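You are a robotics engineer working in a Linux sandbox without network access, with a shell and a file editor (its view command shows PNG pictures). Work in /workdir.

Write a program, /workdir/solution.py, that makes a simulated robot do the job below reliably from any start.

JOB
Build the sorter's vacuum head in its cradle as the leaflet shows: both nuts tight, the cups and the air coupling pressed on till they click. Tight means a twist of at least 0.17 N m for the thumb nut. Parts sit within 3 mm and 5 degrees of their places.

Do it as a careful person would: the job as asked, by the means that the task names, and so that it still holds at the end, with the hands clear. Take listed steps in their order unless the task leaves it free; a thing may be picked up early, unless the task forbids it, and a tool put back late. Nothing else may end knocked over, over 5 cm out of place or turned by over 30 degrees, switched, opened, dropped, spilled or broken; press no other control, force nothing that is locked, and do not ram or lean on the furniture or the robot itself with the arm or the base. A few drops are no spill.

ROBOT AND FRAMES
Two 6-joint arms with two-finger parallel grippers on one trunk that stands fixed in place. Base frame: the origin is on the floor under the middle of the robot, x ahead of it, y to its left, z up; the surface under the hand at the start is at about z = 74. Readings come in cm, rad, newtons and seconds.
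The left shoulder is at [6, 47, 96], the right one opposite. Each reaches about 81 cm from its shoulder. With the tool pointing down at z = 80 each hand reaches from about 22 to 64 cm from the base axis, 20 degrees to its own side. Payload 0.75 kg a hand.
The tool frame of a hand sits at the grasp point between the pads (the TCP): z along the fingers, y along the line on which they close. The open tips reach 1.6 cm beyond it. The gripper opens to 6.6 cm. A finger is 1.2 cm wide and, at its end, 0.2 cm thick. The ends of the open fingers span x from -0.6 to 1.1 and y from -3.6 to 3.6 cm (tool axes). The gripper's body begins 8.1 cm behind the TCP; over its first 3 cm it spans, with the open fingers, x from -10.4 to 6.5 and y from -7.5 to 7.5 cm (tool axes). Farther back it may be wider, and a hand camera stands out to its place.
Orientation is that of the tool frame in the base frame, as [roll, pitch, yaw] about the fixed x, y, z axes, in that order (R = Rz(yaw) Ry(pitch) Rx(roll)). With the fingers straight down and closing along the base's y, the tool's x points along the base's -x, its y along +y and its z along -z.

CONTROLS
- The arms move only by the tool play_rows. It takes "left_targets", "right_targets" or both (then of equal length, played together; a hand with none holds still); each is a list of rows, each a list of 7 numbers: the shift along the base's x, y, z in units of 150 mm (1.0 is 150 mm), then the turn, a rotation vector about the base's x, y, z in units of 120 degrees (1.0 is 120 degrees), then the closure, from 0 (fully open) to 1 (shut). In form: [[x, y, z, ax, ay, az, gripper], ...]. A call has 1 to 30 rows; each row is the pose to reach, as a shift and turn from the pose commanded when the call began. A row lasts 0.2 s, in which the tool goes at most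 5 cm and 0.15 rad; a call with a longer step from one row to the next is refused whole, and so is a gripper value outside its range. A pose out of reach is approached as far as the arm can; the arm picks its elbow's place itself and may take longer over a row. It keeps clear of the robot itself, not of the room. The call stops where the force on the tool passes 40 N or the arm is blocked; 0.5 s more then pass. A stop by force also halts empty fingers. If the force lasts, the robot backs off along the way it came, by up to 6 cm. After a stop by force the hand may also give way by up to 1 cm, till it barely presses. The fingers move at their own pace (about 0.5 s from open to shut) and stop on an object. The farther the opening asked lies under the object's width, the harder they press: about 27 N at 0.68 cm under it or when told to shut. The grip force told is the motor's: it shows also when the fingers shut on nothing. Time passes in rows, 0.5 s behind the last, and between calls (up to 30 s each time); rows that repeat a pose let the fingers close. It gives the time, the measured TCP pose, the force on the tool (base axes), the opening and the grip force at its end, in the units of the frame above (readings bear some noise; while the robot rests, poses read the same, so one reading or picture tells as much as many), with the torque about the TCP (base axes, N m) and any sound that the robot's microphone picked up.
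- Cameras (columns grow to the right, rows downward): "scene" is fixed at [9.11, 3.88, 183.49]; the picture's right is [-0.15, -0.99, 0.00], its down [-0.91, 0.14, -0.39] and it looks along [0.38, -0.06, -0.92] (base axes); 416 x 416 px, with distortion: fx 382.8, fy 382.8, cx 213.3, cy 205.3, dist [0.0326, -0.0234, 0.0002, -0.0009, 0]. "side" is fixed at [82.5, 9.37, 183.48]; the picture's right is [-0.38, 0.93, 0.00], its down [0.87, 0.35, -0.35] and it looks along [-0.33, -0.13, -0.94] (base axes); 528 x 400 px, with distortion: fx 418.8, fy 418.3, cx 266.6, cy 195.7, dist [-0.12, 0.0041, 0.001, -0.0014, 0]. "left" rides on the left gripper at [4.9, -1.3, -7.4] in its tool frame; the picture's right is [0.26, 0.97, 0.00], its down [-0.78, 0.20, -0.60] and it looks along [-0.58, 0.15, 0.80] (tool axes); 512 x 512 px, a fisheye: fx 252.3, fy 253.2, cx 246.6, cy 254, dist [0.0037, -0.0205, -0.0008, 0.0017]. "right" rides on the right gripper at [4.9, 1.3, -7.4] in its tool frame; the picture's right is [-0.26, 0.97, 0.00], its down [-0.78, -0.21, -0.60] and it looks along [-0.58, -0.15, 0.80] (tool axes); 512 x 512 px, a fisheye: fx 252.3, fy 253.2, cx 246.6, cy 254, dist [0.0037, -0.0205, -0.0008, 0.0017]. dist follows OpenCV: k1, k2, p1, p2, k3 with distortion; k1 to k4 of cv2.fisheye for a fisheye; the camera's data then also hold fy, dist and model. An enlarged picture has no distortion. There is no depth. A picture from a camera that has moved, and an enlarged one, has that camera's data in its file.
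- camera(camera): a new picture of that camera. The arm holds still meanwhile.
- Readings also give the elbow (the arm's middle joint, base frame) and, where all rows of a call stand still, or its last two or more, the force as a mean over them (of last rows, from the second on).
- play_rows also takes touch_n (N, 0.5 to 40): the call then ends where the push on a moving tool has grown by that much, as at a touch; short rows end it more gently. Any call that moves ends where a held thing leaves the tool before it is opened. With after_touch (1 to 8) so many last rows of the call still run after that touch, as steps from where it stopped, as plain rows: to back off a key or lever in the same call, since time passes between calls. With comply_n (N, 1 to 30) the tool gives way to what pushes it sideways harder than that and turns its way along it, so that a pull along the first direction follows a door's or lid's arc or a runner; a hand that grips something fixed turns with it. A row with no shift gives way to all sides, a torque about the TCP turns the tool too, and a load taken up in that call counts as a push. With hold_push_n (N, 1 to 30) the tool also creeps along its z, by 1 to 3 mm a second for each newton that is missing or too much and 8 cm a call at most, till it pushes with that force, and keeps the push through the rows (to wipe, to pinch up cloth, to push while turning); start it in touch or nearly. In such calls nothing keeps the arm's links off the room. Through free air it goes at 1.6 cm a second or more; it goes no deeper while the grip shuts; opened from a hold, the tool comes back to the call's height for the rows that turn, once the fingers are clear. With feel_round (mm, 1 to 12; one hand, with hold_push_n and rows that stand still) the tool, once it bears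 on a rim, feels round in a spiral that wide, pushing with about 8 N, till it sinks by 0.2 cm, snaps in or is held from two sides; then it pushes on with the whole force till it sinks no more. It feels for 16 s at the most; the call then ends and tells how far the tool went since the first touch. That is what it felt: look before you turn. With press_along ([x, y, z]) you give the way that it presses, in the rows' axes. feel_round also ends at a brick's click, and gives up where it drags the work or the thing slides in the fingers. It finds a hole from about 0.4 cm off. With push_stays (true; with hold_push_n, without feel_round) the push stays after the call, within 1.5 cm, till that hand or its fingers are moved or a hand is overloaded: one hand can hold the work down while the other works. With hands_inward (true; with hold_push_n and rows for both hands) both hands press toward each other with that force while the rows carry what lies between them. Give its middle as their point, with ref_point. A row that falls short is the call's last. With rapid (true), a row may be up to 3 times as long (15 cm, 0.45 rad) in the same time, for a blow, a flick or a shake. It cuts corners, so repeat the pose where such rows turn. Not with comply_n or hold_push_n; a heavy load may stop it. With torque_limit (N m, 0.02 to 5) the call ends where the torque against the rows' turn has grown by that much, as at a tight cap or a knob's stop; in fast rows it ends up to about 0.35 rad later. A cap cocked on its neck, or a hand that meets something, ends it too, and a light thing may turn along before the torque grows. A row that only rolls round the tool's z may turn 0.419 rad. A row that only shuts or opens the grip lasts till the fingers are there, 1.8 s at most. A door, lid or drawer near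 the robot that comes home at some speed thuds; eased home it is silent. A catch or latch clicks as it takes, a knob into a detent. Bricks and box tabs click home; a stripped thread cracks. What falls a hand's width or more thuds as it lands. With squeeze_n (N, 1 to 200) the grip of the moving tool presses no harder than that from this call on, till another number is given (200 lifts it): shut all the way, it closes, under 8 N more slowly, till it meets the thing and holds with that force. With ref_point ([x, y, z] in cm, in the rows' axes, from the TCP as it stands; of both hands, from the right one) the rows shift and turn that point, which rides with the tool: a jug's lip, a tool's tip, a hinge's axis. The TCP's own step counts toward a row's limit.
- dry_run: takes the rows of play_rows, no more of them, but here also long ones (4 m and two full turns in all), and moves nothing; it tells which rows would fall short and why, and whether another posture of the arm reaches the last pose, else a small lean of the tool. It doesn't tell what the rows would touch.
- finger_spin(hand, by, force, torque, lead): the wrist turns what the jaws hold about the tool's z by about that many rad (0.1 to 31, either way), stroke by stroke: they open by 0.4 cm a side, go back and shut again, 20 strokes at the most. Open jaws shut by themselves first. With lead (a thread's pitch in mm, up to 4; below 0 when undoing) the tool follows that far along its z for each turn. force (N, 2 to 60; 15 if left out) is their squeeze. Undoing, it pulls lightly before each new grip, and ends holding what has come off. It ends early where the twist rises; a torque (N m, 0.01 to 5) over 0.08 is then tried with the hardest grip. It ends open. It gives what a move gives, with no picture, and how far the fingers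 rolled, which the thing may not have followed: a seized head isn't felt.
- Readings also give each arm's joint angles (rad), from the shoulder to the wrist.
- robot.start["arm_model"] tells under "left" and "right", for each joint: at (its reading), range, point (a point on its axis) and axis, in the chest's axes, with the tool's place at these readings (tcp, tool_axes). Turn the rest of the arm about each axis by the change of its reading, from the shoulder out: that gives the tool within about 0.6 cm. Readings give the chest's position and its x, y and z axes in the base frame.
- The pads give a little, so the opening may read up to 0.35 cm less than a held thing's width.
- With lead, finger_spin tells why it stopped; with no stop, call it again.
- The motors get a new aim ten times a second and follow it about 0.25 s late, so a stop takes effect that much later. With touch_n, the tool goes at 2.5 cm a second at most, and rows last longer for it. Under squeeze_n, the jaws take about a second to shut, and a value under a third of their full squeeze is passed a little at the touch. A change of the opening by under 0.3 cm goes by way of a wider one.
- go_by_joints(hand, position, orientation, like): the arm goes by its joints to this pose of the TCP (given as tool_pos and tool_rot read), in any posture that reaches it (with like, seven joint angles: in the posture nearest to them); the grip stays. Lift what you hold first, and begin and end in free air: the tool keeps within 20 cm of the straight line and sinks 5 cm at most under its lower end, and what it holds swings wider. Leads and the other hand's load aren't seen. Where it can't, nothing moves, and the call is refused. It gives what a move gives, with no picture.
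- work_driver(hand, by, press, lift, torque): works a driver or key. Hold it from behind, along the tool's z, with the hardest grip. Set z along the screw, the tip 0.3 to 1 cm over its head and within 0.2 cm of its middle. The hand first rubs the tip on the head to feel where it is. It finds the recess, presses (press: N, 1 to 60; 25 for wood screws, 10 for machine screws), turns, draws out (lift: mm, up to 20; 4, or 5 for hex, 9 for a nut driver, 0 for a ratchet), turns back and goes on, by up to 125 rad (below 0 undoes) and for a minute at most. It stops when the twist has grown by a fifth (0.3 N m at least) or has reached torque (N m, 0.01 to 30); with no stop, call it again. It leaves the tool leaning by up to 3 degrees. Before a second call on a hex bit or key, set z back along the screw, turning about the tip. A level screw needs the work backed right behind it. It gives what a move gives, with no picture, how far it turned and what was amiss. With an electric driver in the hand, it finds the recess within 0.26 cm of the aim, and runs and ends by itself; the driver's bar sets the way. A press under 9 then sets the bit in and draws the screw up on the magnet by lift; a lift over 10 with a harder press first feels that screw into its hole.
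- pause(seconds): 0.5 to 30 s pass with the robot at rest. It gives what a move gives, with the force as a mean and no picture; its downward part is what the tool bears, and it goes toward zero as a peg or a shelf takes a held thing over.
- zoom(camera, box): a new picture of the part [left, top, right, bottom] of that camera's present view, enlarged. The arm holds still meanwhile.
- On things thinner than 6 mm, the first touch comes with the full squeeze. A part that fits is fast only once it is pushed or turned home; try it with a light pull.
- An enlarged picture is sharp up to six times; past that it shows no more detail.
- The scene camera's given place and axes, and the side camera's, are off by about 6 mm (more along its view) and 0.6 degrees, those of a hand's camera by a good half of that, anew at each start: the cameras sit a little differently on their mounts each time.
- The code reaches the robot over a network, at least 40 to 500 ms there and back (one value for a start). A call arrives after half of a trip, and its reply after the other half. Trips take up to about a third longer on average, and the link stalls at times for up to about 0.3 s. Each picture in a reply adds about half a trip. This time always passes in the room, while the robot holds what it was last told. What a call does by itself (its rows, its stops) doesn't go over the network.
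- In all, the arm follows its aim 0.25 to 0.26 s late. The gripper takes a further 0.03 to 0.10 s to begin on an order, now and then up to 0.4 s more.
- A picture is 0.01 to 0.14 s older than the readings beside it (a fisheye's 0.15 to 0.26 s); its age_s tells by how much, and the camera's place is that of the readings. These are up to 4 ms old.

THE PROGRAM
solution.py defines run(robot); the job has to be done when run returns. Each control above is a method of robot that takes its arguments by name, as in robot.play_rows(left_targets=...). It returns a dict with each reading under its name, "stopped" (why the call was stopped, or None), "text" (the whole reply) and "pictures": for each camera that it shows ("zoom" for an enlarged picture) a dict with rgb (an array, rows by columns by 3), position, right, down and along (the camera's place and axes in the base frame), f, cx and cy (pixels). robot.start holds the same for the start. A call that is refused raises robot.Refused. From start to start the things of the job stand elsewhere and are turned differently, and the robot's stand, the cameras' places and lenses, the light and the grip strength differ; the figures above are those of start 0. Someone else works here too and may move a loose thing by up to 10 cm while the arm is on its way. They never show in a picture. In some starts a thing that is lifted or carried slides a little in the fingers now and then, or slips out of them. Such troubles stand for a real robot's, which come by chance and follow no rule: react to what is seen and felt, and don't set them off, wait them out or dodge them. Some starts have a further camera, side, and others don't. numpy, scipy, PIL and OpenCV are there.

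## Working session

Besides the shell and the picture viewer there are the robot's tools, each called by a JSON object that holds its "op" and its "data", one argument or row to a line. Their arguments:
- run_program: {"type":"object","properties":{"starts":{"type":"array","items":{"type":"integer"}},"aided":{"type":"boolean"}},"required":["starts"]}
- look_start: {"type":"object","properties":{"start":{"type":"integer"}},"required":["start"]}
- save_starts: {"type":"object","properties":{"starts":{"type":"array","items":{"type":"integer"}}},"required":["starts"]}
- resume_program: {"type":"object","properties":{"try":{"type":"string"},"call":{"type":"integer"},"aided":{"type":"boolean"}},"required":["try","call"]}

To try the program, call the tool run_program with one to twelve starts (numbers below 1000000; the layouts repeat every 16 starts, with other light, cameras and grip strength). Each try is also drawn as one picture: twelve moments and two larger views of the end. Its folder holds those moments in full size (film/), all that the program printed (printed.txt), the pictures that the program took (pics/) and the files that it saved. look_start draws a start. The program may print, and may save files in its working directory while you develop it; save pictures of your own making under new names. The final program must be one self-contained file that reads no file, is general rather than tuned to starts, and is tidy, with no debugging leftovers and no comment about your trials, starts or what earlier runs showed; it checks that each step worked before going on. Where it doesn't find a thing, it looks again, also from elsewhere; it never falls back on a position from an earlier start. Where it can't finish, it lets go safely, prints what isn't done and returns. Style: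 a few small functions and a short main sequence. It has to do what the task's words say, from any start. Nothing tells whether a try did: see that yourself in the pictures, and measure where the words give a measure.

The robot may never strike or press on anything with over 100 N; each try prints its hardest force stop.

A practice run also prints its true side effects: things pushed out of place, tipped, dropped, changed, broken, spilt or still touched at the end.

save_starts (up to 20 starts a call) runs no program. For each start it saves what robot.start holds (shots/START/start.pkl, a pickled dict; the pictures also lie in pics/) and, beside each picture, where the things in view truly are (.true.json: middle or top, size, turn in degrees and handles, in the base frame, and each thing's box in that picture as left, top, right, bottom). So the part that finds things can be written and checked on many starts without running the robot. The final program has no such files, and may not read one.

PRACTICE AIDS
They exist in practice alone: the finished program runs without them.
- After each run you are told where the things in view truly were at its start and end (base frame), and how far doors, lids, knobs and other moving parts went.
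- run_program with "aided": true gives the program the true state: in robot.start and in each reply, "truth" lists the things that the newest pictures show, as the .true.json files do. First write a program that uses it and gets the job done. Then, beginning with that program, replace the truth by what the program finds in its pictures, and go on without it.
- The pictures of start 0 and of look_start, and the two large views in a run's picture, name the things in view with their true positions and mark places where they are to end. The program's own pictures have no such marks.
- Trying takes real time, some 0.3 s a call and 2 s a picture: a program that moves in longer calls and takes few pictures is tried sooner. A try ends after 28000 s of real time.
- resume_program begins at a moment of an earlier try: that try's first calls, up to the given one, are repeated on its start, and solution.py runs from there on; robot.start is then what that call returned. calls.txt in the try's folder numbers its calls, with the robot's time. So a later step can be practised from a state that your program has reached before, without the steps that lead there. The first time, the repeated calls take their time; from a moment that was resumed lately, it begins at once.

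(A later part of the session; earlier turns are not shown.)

```bash
cd /workdir && ls && cat miss2.py && cat build.sh final.sh && wc -l *.py
```

```text
__pycache__
arm.py
arm_v1.py
arm_v2.py
bench.py
bot.py
build.sh
c1.py
c2.py
cal.pkl
cl.py
dbg.py
dev.py
drop.py
drop2.py
drop3.py
dropkey
e1.py
e2.py
e3.py
e4.py
exp10.py
exp11.py
f1.py
f2.py
f3.py
f4.py
few.py
final.sh
g1.py
g2.py
g3.py
g4.py
g5.py
g6.py
g7.py
g8.py
job.py
job0.py
k1.py
k10.py
k11.py
k12.py
k13.py
k14.py
k15.py
k16.py
k17.py
k18.py
k19.py
k2.py
k20.py
k21.py
k22.py
k23.py
k24.py
k25.py
k26.py
k27.py
k28.py
k3.py
k4.py
k5.py
k6.py
k7.py
k8.py
k9.py
keep
kin.py
kin_old.py
kp1.py
kp2.py
lay.py
lay.txt
lg.sh
lib0.py
m1.py
miss.py
miss2.py
mont.py
off.py
old_arm3.py
old_arm4.py
old_job1.py
old_job2.py
old_see1.py
old_vis2.py
one.py
p1.py
p2.py
pic.py
pics
plan.py
runs
see.py
shots
solution.py
start0
stat.py
sub.py
t1.py
t2.py
t3.py
t4.py
t5.py
t6.py
things.py
things_v1.py
vis.py
vis_old.py
vis_v1.py
w1.py
x1.py
x10.py
x2.py
x3.py
x4.py
x5.py
x6.py
x7.py
x8.py
x9.py

# debug: a short job; the first attempt of each clicking part is set too far out
_holding=holding; _si=snap_in; _ins=insert; _off=[None]; _rng=[None]; _seen=set()
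def insert(arms,seat,things):
    if _rng[0] is None: _rng[0]=np.random.default_rng(int(abs(_robot[0].start['pictures']['scene']['position'][0])*1000)+SEED)
    name=arms[0].cargo.name; key=(name,*np.round(seat[:2,3]/2)); _off[0]=None
    if key not in _seen and name in SIZE:
        _seen.add(key); _off[0]=outward(arms[0],seat)@[_rng[0].uniform(*SIZE[name]),0,0]; note('MISS',name,_off[0])
    return _ins(arms,seat,things)
def holding(arm,pose): return _holding(arm,pose if _off[0] is None else frame(_off[0])@pose)
def snap_in(*a):
    _off[0]=None
    return _si(*a)
SEED=0; SIZE=dict(coupling=(0.2,0.32),cup=(0.38,0.6))
def build(bench):
    cradle = bench.persist(bench.set_up); checkpoint(bench,'setup')
    block = bench.fit('block', cradle, (0, 0, PLATE)); checkpoint(bench,'block')
    bench.fit('coupling', block, (0, PORT, 1.45)); checkpoint(bench,'coupling')
    for x in (-2.3,6.9): bench.fit('stem', block, (x, 0, 0.8)); checkpoint(bench,'stem')
    for x in (-2.3,6.9): bench.fit('cup', block, (x, 0, 5.4)); checkpoint(bench,'cup')
TRIES=3
#!/bin/bash
# build.sh [extra files...] : debug build -> solution.py ; STOP=name stops after that checkpoint
cd /workdir; cat kin.py vis.py things.py see.py arm.py plan.py job.py dbg.py "$@" > solution.py
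[ -n "$STOP" ] && echo "STOP='$STOP'" >> solution.py
python -m py_compile solution.py && wc -l solution.py
#!/bin/bash
cd /workdir; cat kin.py vis.py things.py see.py arm.py plan.py job.py | grep -v '#D$' > solution.py; python -m py_compile solution.py && wc -l solution.py
   257 arm.py
   207 arm_v1.py
   214 arm_v2.py
    30 bench.py
    33 bot.py
    11 c1.py
    17 c2.py
     7 cl.py
    83 dbg.py
    79 dev.py
    13 drop.py
    13 drop2.py
    25 drop3.py
    35 e1.py
    33 e2.py
    19 e3.py
    19 e4.py
    56 exp10.py
    20 exp11.py
    18 f1.py
    16 f2.py
    28 f3.py
    17 f4.py
     1 few.py
    22 g1.py
    24 g2.py
    15 g3.py
    17 g4.py
    32 g5.py
     9 g6.py
    34 g7.py
    27 g8.py
   617 job.py
    61 job0.py
    19 k1.py
    18 k10.py
    18 k11.py
    20 k12.py
    12 k13.py
     6 k14.py
    18 k15.py
    14 k16.py
    11 k17.py
    19 k18.py
    15 k19.py
    15 k2.py
    17 k20.py
    16 k21.py
    16 k22.py
    13 k23.py
    21 k24.py
    14 k25.py
    13 k26.py
    10 k27.py
    11 k28.py
    17 k3.py
    18 k4.py
    21 k5.py
    12 k6.py
    24 k7.py
    18 k8.py
     9 k9.py
   105 kin.py
    69 kin_old.py
    10 kp1.py
    12 kp2.py
    11 lay.py
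    60 lib0.py
    14 m1.py
    14 miss.py
    21 miss2.py
    12 mont.py
    49 off.py
   227 old_arm3.py
   224 old_arm4.py
   403 old_job1.py
   442 old_job2.py
   116 old_see1.py
   219 old_vis2.py
    13 one.py
    38 p1.py
     9 p2.py
     7 pic.py
   129 plan.py
   111 see.py
  1707 solution.py
    21 stat.py
     6 sub.py
    13 t1.py
    26 t2.py
     7 t3.py
    25 t4.py
    15 t5.py
    19 t6.py
   141 things.py
    87 things_v1.py
   243 vis.py
   227 vis_old.py
   216 vis_v1.py
    12 w1.py
    27 x1.py
    18 x10.py
    47 x2.py
    11 x3.py
    34 x4.py
    46 x5.py
    39 x6.py
    27 x7.py
    27 x8.py
    20 x9.py
  7920 total
```

```bash
cd /workdir && cat job.py
```

```text
# ---------------------------------------------------------------- handling a part

# rise: how far above its seat a part first meets it; short: how far short of it to aim, as pressing stretches the arm;
# push: in newtons; feel: the attempts in which the hand feels round for the way in; clicks: whether it snaps home;
# enough: how far above its goal it counts as in; slack: how far above its seat it may be seen once it is let go.
Fit = collections.namedtuple('Fit', 'rise short push feel clicks enough slack')
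FITS = {'block': Fit(1.0, 0.1, 8, (1, 3, 5), False, 0.75, 0.22),
        'coupling': Fit(1.2, 0.14, 12, range(5), True, 0.7, 0.22),
        'stem': Fit(1.8, 0.1, 7, (1, 3, 5), False, 1.2, 0.5),
        'keeper': Fit(4.0, 0.1, 6, (3, 5), False, 2.8, 0.3),
        'nut': Fit(1.1, 0.1, 6, (1, 3, 5), False, 0.5, 1.05),
        'cup': Fit(1.2, 0.23, 14, range(5), True, 0.7, 0.22)}
THREAD = 0.6


def likely_poses(view, part, others):
    """How a part may rest, each pose with a bonus: as it was known, and the ways that suit its silhouette."""
    if not part.round:
        return [(0.06, part.pose), (0, raised(part.pose, TABLE - part.at[2]))]
    guesses, fits = [], spot(view, part.name, others, part.middle, 2.5, 0.08)
    for score, pose in fits:
        if score > max(0.2, fits[0][0] - 0.4) and all(pose[:3, 2] @ other[:3, 2] < 0.6 for _, other in guesses):
            guesses.append((0.4 * (score - fits[0][0]), pose))
    return [(0.06, part.pose), *guesses[:4]]


def inspect(arm, part, things):
    """Measure how a loose part rests, from close by."""
    others, view = without(things, part), arm.look(carry(part.pose, part.points) if part.round else None, 55)
    away, results = rz(np.arctan2(*(part.at - view.pose[:3, 3])[1::-1])), []
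    for bonus, guess in likely_poses(view, part, others):
        up = guess[2, :3] ** 2
        spread = [*(0.7 - 0.6 * up), *(0.015 + 0.1 * up)]
        for x, y in ((0, 0), (-0.4, 0), (0.4, 0), (0, -0.5), (0, 0.5), (0, -1), (0, 1)):
            fix = locate([view], part.solids, frame(away @ [x, y, 0]) @ guess, spread, others, 0.8)
            lies_in_something = up[2] < 0.5 and clearance(carry(fix.pose, part.points), others) < -0.4
            off_the_table = part.round * max(abs(fix.pose - guess)[2, 3] - 0.35, 0)
            results.append((fix.share + bonus - 0.3 * lies_in_something - off_the_table, fix.pose))
            if fix.share > 0.9:
                break
    if part.name == 'block' and max(share for share, _ in results) < 0.88:
        results += find_tumbled(view, part, others)
    share, pose = max(results, key=lambda result: result[0])
    note('inspect', part.name, show(wgap(part.pose, pose)), ' '.join('%.2f%s' % (s, 'LU^'[[0, -1, 1].index(round(p[2, 2]))]) for s, p in sorted(results, key=lambda r: -r[0])[:5])); snap([view], [(part.solids, pose)], 'inspect')  #D
    if share < 0.5:
        raise Trouble(f'the {part.name} is not where it was')
    part.pose = pose


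def lift(arm, height):
    """Raise the held part. A block too far out is first eased over the cradle's fences and drawn nearer."""
    start, excess, q = arm.goal, overreach(arm, arm.goal), ik(arm.hand, arm.goal)
    if arm.cargo.name == 'block' and excess:
        level = max(TABLE + 4.8 - start[2, 3], 1.3)
        for out, up in ((-3 * np.cos(q[1] + q[2]), 3), (-0.5, level), (-1 - excess, level)):
            arm.slide(frame(rz(q[0]) @ [out, -1.5 * SIDE[arm.hand], up]) @ start, stride=1.0)
            say(arm, 'haul', arm.goal)  #D
    arm.slide(raised(arm.goal, height))


def take(arm, part, stance, grasp):
    """Grip a part and lift it."""
    pose = stance @ grasp
    pose = raised(pose, max(0, TABLE + 0.05 - carry(pose, hand_points(0))[:, 2].min()))
    arm.grip(part.span + 1.4, squeeze_n=200)
    arm.slide(frame(HOVER * (UP if part.round else stance[:3, 2])) @ pose)
    arm.lower(pose)
    say(arm, 'down', pose)  #D
    arm.grip(0)
    say(arm, 'shut', pose)  #D
    if not 0.55 * part.width < arm.width < part.span + 0.3:
        raise Trouble(f'the fingers missed the {part.name}')
    arm.cargo, arm.held = part, inv(arm.pose) @ stance
    arm.held[1, 3] = 0
    lift(arm, HOVER + 1)
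    arm.weigh()


def check_grip(arm):
    if arm.width < 0.4 * arm.cargo.width:
        raise Trouble(f'the {arm.cargo.name} slipped out of the fingers')


def bring(arm, pose, things):
    arm.travel(pose @ inv(arm.held), without(things, arm.cargo))
    check_grip(arm)


def let_go(arm):
    arm.cargo, arm.load[:] = None, 0
    arm.relax()
    arm.grip(min(arm.width + 1, 6.6), squeeze_n=200)
    arm.slide(raised(arm.goal, HOVER))
    arm.grip(6.6)


def put_down(arm, pose, things):
    bring(arm, raised(pose, HOVER), things)
    arm.lower(raised(pose, -0.1) @ inv(arm.held))
    say(arm, 'put', pose @ inv(arm.held))  #D
    let_go(arm)


def lay_aside(arm, things):
    """Put the held part down on a free stretch of the table."""
    part, others = arm.cargo, without(things, arm.cargo)
    options = [hold for pose in rests(part, others)
               for hold in holds([arm], part, pose, others, 1, [inv(arm.held)]).values()]
    if options:
        lift(arm, 3)
        put_down(arm, min(options, key=lambda hold: hold.cost).stance, things)


# ---------------------------------------------------------------- the block after a fall

def rolled(pose, angle, pivot=(0, 0, 1.3)):
    """The block's pose, turned about its length so that the lug rises."""
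    return pose @ frame(pivot, turn([angle, 0, 0])) @ frame(np.negative(pivot))


def find_tumbled(view, block, things):
    """Fit a block that may lie askew, on top of something or on its back."""
    along = frame([*block.at[:2], TABLE + 0.2], rz(np.arctan2(block.pose[1, 0], block.pose[0, 0])))
    ways = itertools.product((0, np.pi), (0, -0.4, 0.5, 1.1, 1.57), np.arange(-2, 3) * 0.9, (0, 1.3, 2.6))
    guesses = [rolled(along @ frame(R=rz(end)) @ frame((0, side, up)), roll) for end, roll, side, up in ways]
    for reach in (1.2, 0.8):
        fixes = [locate([view], BLOCK, guess, [1, 0.8, 0.8, 0.2, 0.1, 0.1], things, reach, 0.25) for guess in guesses]
        guesses = [fix.pose for fix in sorted(fixes, key=lambda fix: -fix.share)[:12]]
    return [(fix.share, fix.pose) for fix in fixes if fix.share > 0.7]


def graspable(arm, block, things):
    """The nearest pose to the block's at which it can be gripped; the fingers right it as they close."""
    changes = sorted(itertools.product(np.arange(16) * 0.05, (0, 0.5, 2.6)), key=lambda change: np.dot(change, (4, 1)))
    poses = (raised(rolled(block.pose, angle), up) for angle, up in changes)
    return next((pose for pose in poses if holds([arm], block, pose, without(things, block), 1.4)), block.pose)


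def tip_upright(arm, block):
    """Push a block that lies on its back over by its lug."""
    arm.grip(0)
    for height, beside in ((9, 4.8), (5, 4.8), (5, -1.5), (11, -1.5)):
        arm.slide(frame(carry(block.pose, (0, height, beside)), arm.goal[:3, :3]))
    arm.grip(6.6)
    block.pose = rolled(block.pose, -np.pi / 2, (0, -1.8, 0))


# ---------------------------------------------------------------- fitting a part, under the eyes of both hands

def outward(arm, seat):
    """Axes with x pointing from an arm's shoulder to a seat."""
    return rz(np.radians(heading(arm.hand, seat[:3, 3])))


def watch(arm, seat, things, beside=()):
    """Bring a hand to where its camera sees a seat from the side, clear of the other hand's poses beside it."""
    for towards in heading(arm.hand, seat[:3, 3]) - SIDE[arm.hand] * np.array([0, 20, 35]):
        pose = frame(seat[:3, 3] + rz(np.radians(towards)) @ [-17, 0, 10.5], lean(towards, 20))
        if all(cdist(carry(pose, hand_points(6.6)), carry(other, hand_points(3))).min() > 4 for other in beside):
            break
    arm.travel(pose, things)


def stereo(arms, part, seat, things):
    """Both hands' pictures of a part and its seat, their places corrected by what is built so far."""
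    built = [thing for thing in things if thing.fixed and thing.name in FITS and thing is not part] or things[:1]
    solids = [Placed(solid, inv(seat) @ thing.pose) for thing in built for solid in thing.solids]
    around = np.vstack([carry(part.pose, part.points), carry(seat, list(itertools.product((-2, 2), (-2, 2), (-2, 2))))])
    views = [arm.look(around if part.round else None, 15) for arm in arms]
    for view, other in zip(views, arms[::-1]):
        view.screens.append((whole_fingers(other.width), other.pose))
        seen = locate([view], solids, seat, [0.15] * 3 + [0.002] * 3, [part], 0.5, 0.12)
        note('   base %.2f' % seen.share, show(wgap(seat, seen.pose)))  #D
        if seen.share > 0.4:
            view.move(seat @ inv(seen.pose))
    _built[:] = solids, seat  #D
    return views, built


def best_fix(views, part, guesses, spread, things, reach):
    fixes = [locate(views, part.solids, guess, spread, things, reach) for guess in guesses]
    snap(views, [(part.solids, max(fixes, key=lambda fix: fix.share).pose), tuple(_built)], 'measure')  #D
    return max(fixes, key=lambda fix: fix.share)


def holding(arm, pose):
    """The tool pose that brings the held part to a pose, set as straight as the arm's reach allows."""
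    swing = rotvec(arm.goal[:3, :3] @ (pose @ inv(arm.held))[:3, :3].T)
    for share in np.linspace(0, 1, 11):
        goal = frame(pose[:3, 3], turn(share * swing) @ pose[:3, :3]) @ inv(arm.held)
        if arm.reaches(goal) and arm.reaches(raised(goal, -1.5)):
            break
    if share * norm(swing) > 0.15:
        raise Trouble(f'the {arm.cargo.name} has turned in the fingers')
    return goal


def measure_held(arms, seat, things):
    """Measure how the held part sits in the fingers; tells whether it was seen."""
    arm, part = arms[0], arms[0].cargo
    slip = [0.4, 0.15, 0.4, 0.03, 0.12, 0.005] if part.round else [0.5, 0.15, 0.3, 0.03, 0.1, 0.015]
    check_grip(arm)
    part.pose = arm.pose @ arm.held
    views, built = stereo(arms, part, seat, things)
    fix = best_fix(views, part, [part.pose], slip, built, 0.8)
    if fix.share < 0.75:
        shifts = [frame(PINCH + [x, 0, z], ry(a)) @ frame(-PINCH)
                  for x, z in ((0, 0), (0, 0.8), (-0.8, 0), (0.8, 0))
                  for a in np.arange(-3, 4) * (0.18 if part.round else 0.08)]
        fix = best_fix(views, part, [arm.pose @ shift @ arm.held for shift in shifts], slip, built, 0.6)
    note('line_up %.2f' % fix.share, show(gap(part.pose, fix.pose)), 'seat', show(gap(seat, fix.pose)))  #D
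    if fix.share > 0.4:
        part.pose, arm.held = fix.pose, inv(arm.pose) @ fix.pose
    return fix.share > 0.4


def line_up(arms, pose, seat, things):
    """Hold a part at a pose, and measure it until its place in the fingers is settled."""
    arm = arms[0]
    for _ in range(3):
        before = arm.held
        if not measure_held(arms, seat, things):
            raise Trouble(f'the {arm.cargo.name} has shifted in the fingers')
        change = gap(before, arm.held)
        if norm(change[:3]) < 0.6 and norm(change[3:]) < 0.07:
            return
        arm.slide(holding(arm, pose))


def press(arm, push, feel):
    """Press the held part down, if asked feeling for the way in."""
    arm.ways = np.clip((ik(arm.hand, raised(arm.goal, -1)) - ik(arm.hand, arm.goal)) / 0.005, -1, 1)
    arm.turning = ik(arm.hand, arm.goal)
    if feel:
        arm.play([arm.goal] * 3, hold_push_n=push, press_along=[0, 0, -1], feel_round=3)
    else:
        arm.play([arm.goal] * int(6 + 3 * FITS[arm.cargo.name].rise), hold_push_n=push, press_along=[0, 0, -1])
    check_grip(arm)


def straighten(arm, seat):
    """Move the hand so that a part that leans in its seat stands up, and a little more towards the shoulder."""
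    pinched = carry(inv(arm.held), PINCH)
    leaning = (carry(arm.cargo.pose, pinched) - carry(seat, pinched)) * [1, 1, 0]
    arm.slide(frame(outward(arm, seat) @ [-0.25, 0, 0] - leaning) @ arm.goal, stride=1.0)
    arm.held = inv(arm.pose) @ frame(arm.cargo.at, seat[:3, :3]) @ frame(R=rz(gap(seat, arm.cargo.pose)[5]))


def snap_in(arms, seat, things, feel):
    """Press the held part on until it clicks. One that goes in leaning does not click before it is set straight."""
    arm, part, fit = arms[0], arms[0].cargo, FITS[arms[0].cargo.name]
    arm.clicked = False
    for harder in (0, 2, 5):
        press(arm, fit.push + harder, feel)
        say_part(arm, 'pressed', arm.held, seat)  #D
        if arm.clicked or not (measure_held(arms, seat, things) and sits(part, seat, fit.enough, tilt=0.4)):
            break
        straighten(arm, seat)
        say_part(arm, 'straightened', arm.held, seat)  #D
        if arm.clicked:
            break
    return arm.clicked


def set_in(arms, seat, things, feel):
    """Press the held part in and tell whether it is. A keeper that catches turns in the fingers, so it is looked at."""
    arm, part, fit = arms[0], arms[0].cargo, FITS[arms[0].cargo.name]
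    press(arm, fit.push, feel)
    say_part(arm, 'pressed', arm.held, seat)  #D
    if part.name == 'keeper':
        return measure_held(arms, seat, things) and sits(part, seat, fit.enough)
    return (arm.pose @ arm.held - seat)[2, 3] < fit.enough


def insert(arms, seat, things):
    """Bring the held part into its seat. It comes down on a slant, so that no joint stands still in its friction."""
    arm, part, fit = arms[0], arms[0].cargo, FITS[arms[0].cargo.name]
    steps = [(-fit.short - 0.4 * up, 0.35 * SIDE[arm.hand] * up, fit.rise + 0.2 + up) for up in (3, 1.3, 0)]
    far, near, rim = (frame(outward(arm, seat) @ step) @ seat for step in steps)
    in_front = frame(outward(arm, seat) @ [-11, 0, 0.5]) @ far
    if not part.round and arm.reaches(in_front @ inv(arm.held)):
        bring(arm, in_front, things)
    bring(arm, far, things)
    watch(arms[1], seat, without(things, part), [pose @ inv(arm.held) for pose in (far, seat)])
    for attempt in range(6):
        line_up(arms, far, seat, things)
        arm.slide(holding(arm, near), stride=1.0)
        arm.weigh()
        arm.slide(holding(arm, rim), stride=1.0)
        say_part(arm, 'near', arm.held, raised(seat, fit.rise + 0.2))  #D
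        if (snap_in if fit.clicks else set_in)(arms, seat, things, attempt in fit.feel):
            part.pose = seat
            return let_go(arm)
        lift(arm, fit.rise + 3 - (arm.pose @ arm.held - seat)[2, 3])
        say_part(arm, 'lifted', arm.held, seat)  #D
        arm.slide(holding(arm, far))
    raise Trouble(f'the {part.name} does not go in')


def find_at_seat(arms, part, seat, things):
    """Measure a part that sits in or on its seat, the keeper also slanting on a stem; tells whether it is there."""
    part.pose = raised(seat, 0.3)
    views, built = stereo(arms, part, seat, things)
    guesses = [raised(seat, z) for z in np.arange(0, FITS[part.name].rise + 0.8, 0.5)]
    if part.name == 'keeper':
        guesses += [seat @ frame(13.5 * abs(slant) * UP, ry(slant)) for slant in (-0.25, -0.19, 0.19, 0.25)]
    part.pose, share, _ = best_fix(views, part, guesses, [0.2, 0.2, 0.3, 0.04, 0.04, 0.005], built, 0.35)
    note('seated', part.name, '%.2f' % share, show(gap(seat, part.pose)))  #D
    return share > (0.45 if part.round else 0.7)


def sits(part, seat, slack=None, tilt=0.12):
    off = gap(seat, part.pose)
    upright = norm(off[3:5]) < tilt and (part.round or abs(off[4]) < 0.05)
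    return upright and norm(off[:2]) < 0.3 and off[2] < (slack or FITS[part.name].slack)


# ---------------------------------------------------------------- turning a nut

def nut_hold(arm, seat, roll):
    """The tool pose that rolls about a nut's middle, as upright as the arm can be without stretching fully."""
    at = seat[:3, 3] + 1.8 * UP
    poses = [frame(at, lean(heading(arm.hand, at), tilt) @ rz(roll)) @ frame(-0.9 * UP) for tilt in range(6, 16)]
    return next((pose for pose in poses if arm.reaches(pose, 0.02) and ik(arm.hand, pose)[2] > 0.62), poses[-1])


def straddle(arm, seat, roll):
    """Open the fingers and set them round the nut anew."""
    arm.grip(3.5)
    arm.slide(raised(arm.goal, max(0, (nut_hold(arm, seat, roll) - arm.goal)[2, 3] + 2)))
    arm.roll(roll - ik(arm.hand, arm.goal)[5])
    arm.slide(raised(nut_hold(arm, seat, roll), 2))
    arm.lower(nut_hold(arm, seat, roll))
    arm.ways[:5] = 0
    say(arm, 'straddle', arm.goal)  #D


def run_down(arm, seat):
    """Turn a nut with light strokes until the twist rises or the fingers ride off it."""
    straddle(arm, seat, -1.3)
    for _ in range(30):
        arm.grip(0, squeeze_n=10)
        if arm.width < 1.5:
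            raise Trouble('the fingers missed the nut')
        stopped = arm.roll(2.6, 0.2, torque_limit=0.22)
        say(arm, 'stroke %d twist %.2f' % (_, arm.twist), arm.goal, arm.last)  #D
        if stopped or arm.twist > 0.17 or arm.width < 2.15:
            return
        arm.grip(3.5)
        arm.roll(-2.6)
        arm.weigh([0.5] * 5 + [0])
    raise Trouble('the nut does not run down')


def firm_up(arm, seat):
    """Twist a nut in small steps with a hard grip; gives the twists that it held out against."""
    straddle(arm, seat, -0.4)
    arm.grip(0, squeeze_n=24)
    twists = []
    while len(twists) < 14 and sum(twist > 0.42 for twist in twists) < 3 and not arm.roll(0.05) and arm.width > 2:
        twists.append(arm.twist)
    note('firm', np.round(twists, 2))  #D
    arm.relax()
    return twists


def tighten(arm, nut, seat, things):
    """The twist asked for is 0.17 N m; friction and noise add to the readings, so these must be about twice that."""
    arm.travel(raised(nut_hold(arm, seat, -1.3), 2.5), without(things, nut))
    twists, firm = [], []
    for _ in range(8):
        if max(twists, default=0) < 0.25:
            run_down(arm, seat)
        twists = firm_up(arm, seat)
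        firm += [twist for twist in twists if twist > 0.3]
        if len(firm) >= 8 or sum(twist > 0.36 for twist in firm) >= 3:
            return let_go(arm)
    raise Trouble('the nut does not get tight')


# ---------------------------------------------------------------- the work bench

TRIES = 7
LOOSE = ['keeper', 'block', 'coupling'] + 4 * ['stem'] + 4 * ['cup'] + 2 * ['nut']


class Bench:
    """The robot, and what it knows of the things in front of it.

    faults: what makes a step fail; a refused call or a fit that has no solution does so too."""

    def __init__(self, robot):
        self.arms, self.things = [Arm(robot, hand) for hand in SIDE], []
        self.cameras = [Camera(robot, name) for name in ('scene', 'side') if name in robot.start['pictures']]
        self.faults = (Trouble, robot.Refused, ValueError, cv2.error)

    def named(self, name, fixed=True):
        return [thing for thing in self.things if thing.name == name and thing.fixed == fixed]

    def to_do(self):
        """How many parts of each name are still to be fitted."""
        return collections.Counter(LOOSE) - collections.Counter(thing.name for thing in self.things if thing.fixed)

    def clear(self, but=None):
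        for arm in without(self.arms, but):
            arm.park(self.things)

    def room_sights(self):
        wide = [(camera.look(), np.array([55, 0]), 45) for camera in self.cameras]
        return wide, [(camera.look(square(near, 16), 6), np.array(near), 16)
                      for camera in self.cameras for near in itertools.product((38, 70), (-48, -16, 16, 48))]

    def hand_sights(self):
        sights = []
        for arm in self.arms:
            for x, y in ((38, 40), (62, 36), (50, 16), (36, 8)):
                near = np.array([x, y * SIDE[arm.hand], TABLE])
                arm.travel(aimed(arm, near, 26, 0, 15, 0), self.things, margin=6)
                sights.append((arm.look(), near, 20))
            arm.park(self.things)
        return sights

    def set_up(self, troubles):
        """Find the cradle, and by it correct the arms and the cameras."""
        self.clear()
        for arm in self.arms:
            find_mount(arm)
        fits = [find('cradle', [(camera.look(), np.array([55, 0]), 45)], []) for camera in self.cameras]
        cradle, score = max(fits, key=lambda fit: fit[1])
        if score < 0.5 or troubles % 2:
            cradle, score = find('cradle', self.hand_sights(), [])
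        if score < 0.4:
            raise Trouble('the cradle is not to be seen')
        cradle = Thing('cradle', calibrate(self.arms, cradle.pose))
        for camera, (seen, score) in zip(self.cameras, fits):
            camera.shift += (cradle.at - seen.at) * (score > 0.5)
        note('cradle', cradle.at, [c.shift for c in self.cameras], [np.degrees(a.offsets).round(1) for a in self.arms])  #D
        cradle.fixed, self.things = True, [cradle]
        self.survey()
        return cradle

    def survey(self, needed=None, doubt=False):
        """Find all loose parts anew; the hands look too where the room's cameras leave doubt."""
        self.clear()
        wide, near = self.room_sights()
        if not self.sort_out(wide, near, needed) or doubt:
            sights = self.hand_sights()
            self.sort_out(wide + sights, near + sights, needed)

    def sort_out(self, wide, near, needed):
        """Find the parts in the sights; tells whether the ones needed were found."""
        self.things, missing = [thing for thing in self.things if thing.fixed], set()
        self.furnish('leaflet', wide, carry(self.things[0].pose, (0, 25, 0)), 16)
        for name in self.to_do().elements():
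            part, score = find(name, wide if KINDS[name].slant is None else near, self.things)
            note('found', name, part.at, '%.2f' % score, 'up %.1f' % part.pose[2, 2], 'yaw %.0f' % np.degrees(np.arctan2(part.pose[1, 0], part.pose[0, 0])))  #D
            if score < 0.42:
                missing.add(name)
                continue
            self.things.append(part)
            if name == 'keeper' and not self.named('stand'):
                self.things.append(Thing('stand', part.pose))
                self.things[-1].fixed = True
            if name == 'stem':
                self.furnish('rack', wide, part.at, 12)
        return needed not in missing if needed else not missing

    def furnish(self, name, wide, near, half):
        """Find something that stays where it is, unless it is known already."""
        if not self.named(name):
            thing, score = find(name, [(view, near, half) for view, _, _ in wide], self.things)
            note('furnish', name, thing.at, '%.2f' % score)  #D
            thing.fixed = True
            if score > 0.45:
                self.things.append(thing)

    def back_off(self):
        """Put down what is held, open the hands and take them out of the way."""
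        for arm in sorted(self.arms, key=lambda arm: arm.closure):
            for attempt in range(4):
                try:
                    if attempt < 2 and arm.cargo and arm.width > 0.4 * arm.cargo.width:
                        lay_aside(arm, self.things)
                    if arm.closure:
                        let_go(arm)
                    arm.park(self.things)
                    break
                except self.faults as trouble:
                    print(trouble)

    def tipped(self, seat):
        """The block's seat, tipped towards the robot as far as the left arm needs to reach it."""
        grasp = grasps(Thing('block', seat))[0]
        poses = [rolled(raised(seat, 0.45), angle, (0, -1.8, 0)) for angle in np.radians(np.arange(11))]
        return next((pose for pose in poses if self.arms[0].reaches(pose @ grasp, 0.01)), poses[-1])

    def move(self, parts, seat):
        """Take one of the parts a leg further towards its seat; gives the part, and whether it has got there."""
        goal, heavy = raised(seat, THREAD * (parts[0].name == 'nut')), parts[0].name == 'block'
        if heavy:
            goal, parts[0].pose = self.tipped(seat), graspable(self.arms[0], parts[0], self.things)
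        part, (_, arm, grasp, source, target), last = route(self.arms, parts, goal, self.things)
        note('route', part.name, part.at, arm.hand, 'tilt %.0f' % np.degrees(np.arccos(-(source @ grasp)[2, 2])), np.degrees(ik(arm.hand, source @ grasp)).round(), '->', target[:3, 3], np.degrees(ik(arm.hand, target @ grasp)).round(), last, '%.1f' % _)  #D
        self.clear(but=arm)
        arm.travel(raised(source @ grasp, HOVER + 3 * heavy), self.things)
        inspect(arm, part, self.things)
        if heavy and part.pose[2, 1] > 0.75:
            tip_upright(arm, part)
            return part, False
        if heavy:
            part.pose = graspable(self.arms[0], part, self.things)
        stance = min(stances(part, part.pose), key=lambda stance: norm(gap(source, stance)[3:]))
        off = gap(source, stance)
        if norm(off[:3]) > 1.2 or norm(off[3:]) > 0.25 or not arm.reaches(stance @ grasp):
            return part, False
        take(arm, part, stance, grasp)
        if last:
            insert([arm, *without(self.arms, arm)], target, self.things)
        else:
            put_down(arm, target, self.things)
            part.pose = target @ inv(stance) @ part.pose
        return part, last

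    def deliver(self, parts, seat):
        """Bring one of the parts to its seat."""
        for _ in range(8):
            part, there = self.move(parts, seat)
            if there and not find_at_seat(self.arms, part, seat, self.things):
                raise Trouble(f'the {part.name} is not to be seen at its place')
            if there and sits(part, seat):
                return part
            parts = [part]
        raise Trouble(f'the {part.name} does not get to its place')

    def screw_down(self, nut, seat):
        arm = min(self.arms, key=lambda arm: norm(nut.at - shoulder(arm.hand)))
        watch(without(self.arms, arm)[0], seat, self.things)
        tighten(arm, nut, seat, self.things)
        if not (find_at_seat(self.arms, nut, seat, self.things) and sits(nut, seat, 0.22)):
            raise Trouble('the nut is not down on the keeper')

    def recover(self, name, seat, doubt):
        """Look where things are after a trouble; gives the part that is at the seat, if there is one."""
        part = Thing(name, seat)
        for arm in self.arms:
            watch(arm, seat, self.things)
        if not find_at_seat(self.arms, part, seat, self.things) or name == 'block' and not sits(part, seat):
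            return self.survey(name, doubt)
        part.fixed = True
        self.things.append(part)
        self.survey()
        part.fixed = False
        return part

    def mount(self, troubles, name, seat):
        part = troubles and self.recover(name, seat, doubt=troubles > 1)
        if not self.named(name, fixed=False):
            raise Trouble(f'no {name} is to be seen')
        if not part or FITS[name].clicks or not sits(part, seat):
            part = self.deliver([part] if part else self.named(name, fixed=False), seat)
        if name == 'nut':
            self.screw_down(part, seat)
        part.pose, part.fixed = part.pose if name == 'block' else seat, True
        return part

    def persist(self, step, *arguments):
        """Do a step, backing off and beginning anew after a trouble; the step is told how many there were."""
        for troubles in range(TRIES):
            try:
                return step(troubles, *arguments)
            except self.faults as trouble:
                if not isinstance(trouble, Trouble): import traceback; note(traceback.format_exc())  #D
                if troubles == TRIES - 1:
                    raise Trouble(trouble)
                print(f'{trouble}; trying again')
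                self.back_off()

    def fit(self, name, base, at):
        """Bring a part of this name to its seat on a base, and see that it is there."""
        return self.persist(self.mount, name, base.pose @ frame(at))


def build(bench):
    cradle = bench.persist(bench.set_up)
    checkpoint(bench, 'setup')  #D
    block = bench.fit('block', cradle, (0, 0, PLATE))
    checkpoint(bench, 'block')  #D
    bench.fit('coupling', block, (0, PORT, 1.45))
    checkpoint(bench, 'coupling')  #D
    for x in HOLES:
        bench.fit('stem', block, (x, 0, 0.8))
        checkpoint(bench, 'stem')  #D
    bench.fit('keeper', block, (0, 0, BLOCK_TOP))
    checkpoint(bench, 'keeper')  #D
    for x in STUDS:
        bench.fit('nut', block, (x, 0, KEEPER_TOP))
        checkpoint(bench, 'nut')  #D
    for x in HOLES:
        bench.fit('cup', block, (x, 0, 5.4))
        checkpoint(bench, 'cup')  #D


def run(robot):
    robot = Timed(robot)  #D
    bench = Bench(robot)
    try:
        build(bench)
        print('The vacuum head is built.')
    except Trouble as trouble:
        parts = ', '.join(f'{count} x {name}' for name, count in bench.to_do().items())
        print(f'The vacuum head is not finished: {trouble}. Not fitted: {parts}.')
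    except Enough: pass  #D
    except Exception: import traceback; note(traceback.format_exc()); print('CRASH')  #D
    finally: finish(robot)  #D
    bench.back_off()
```

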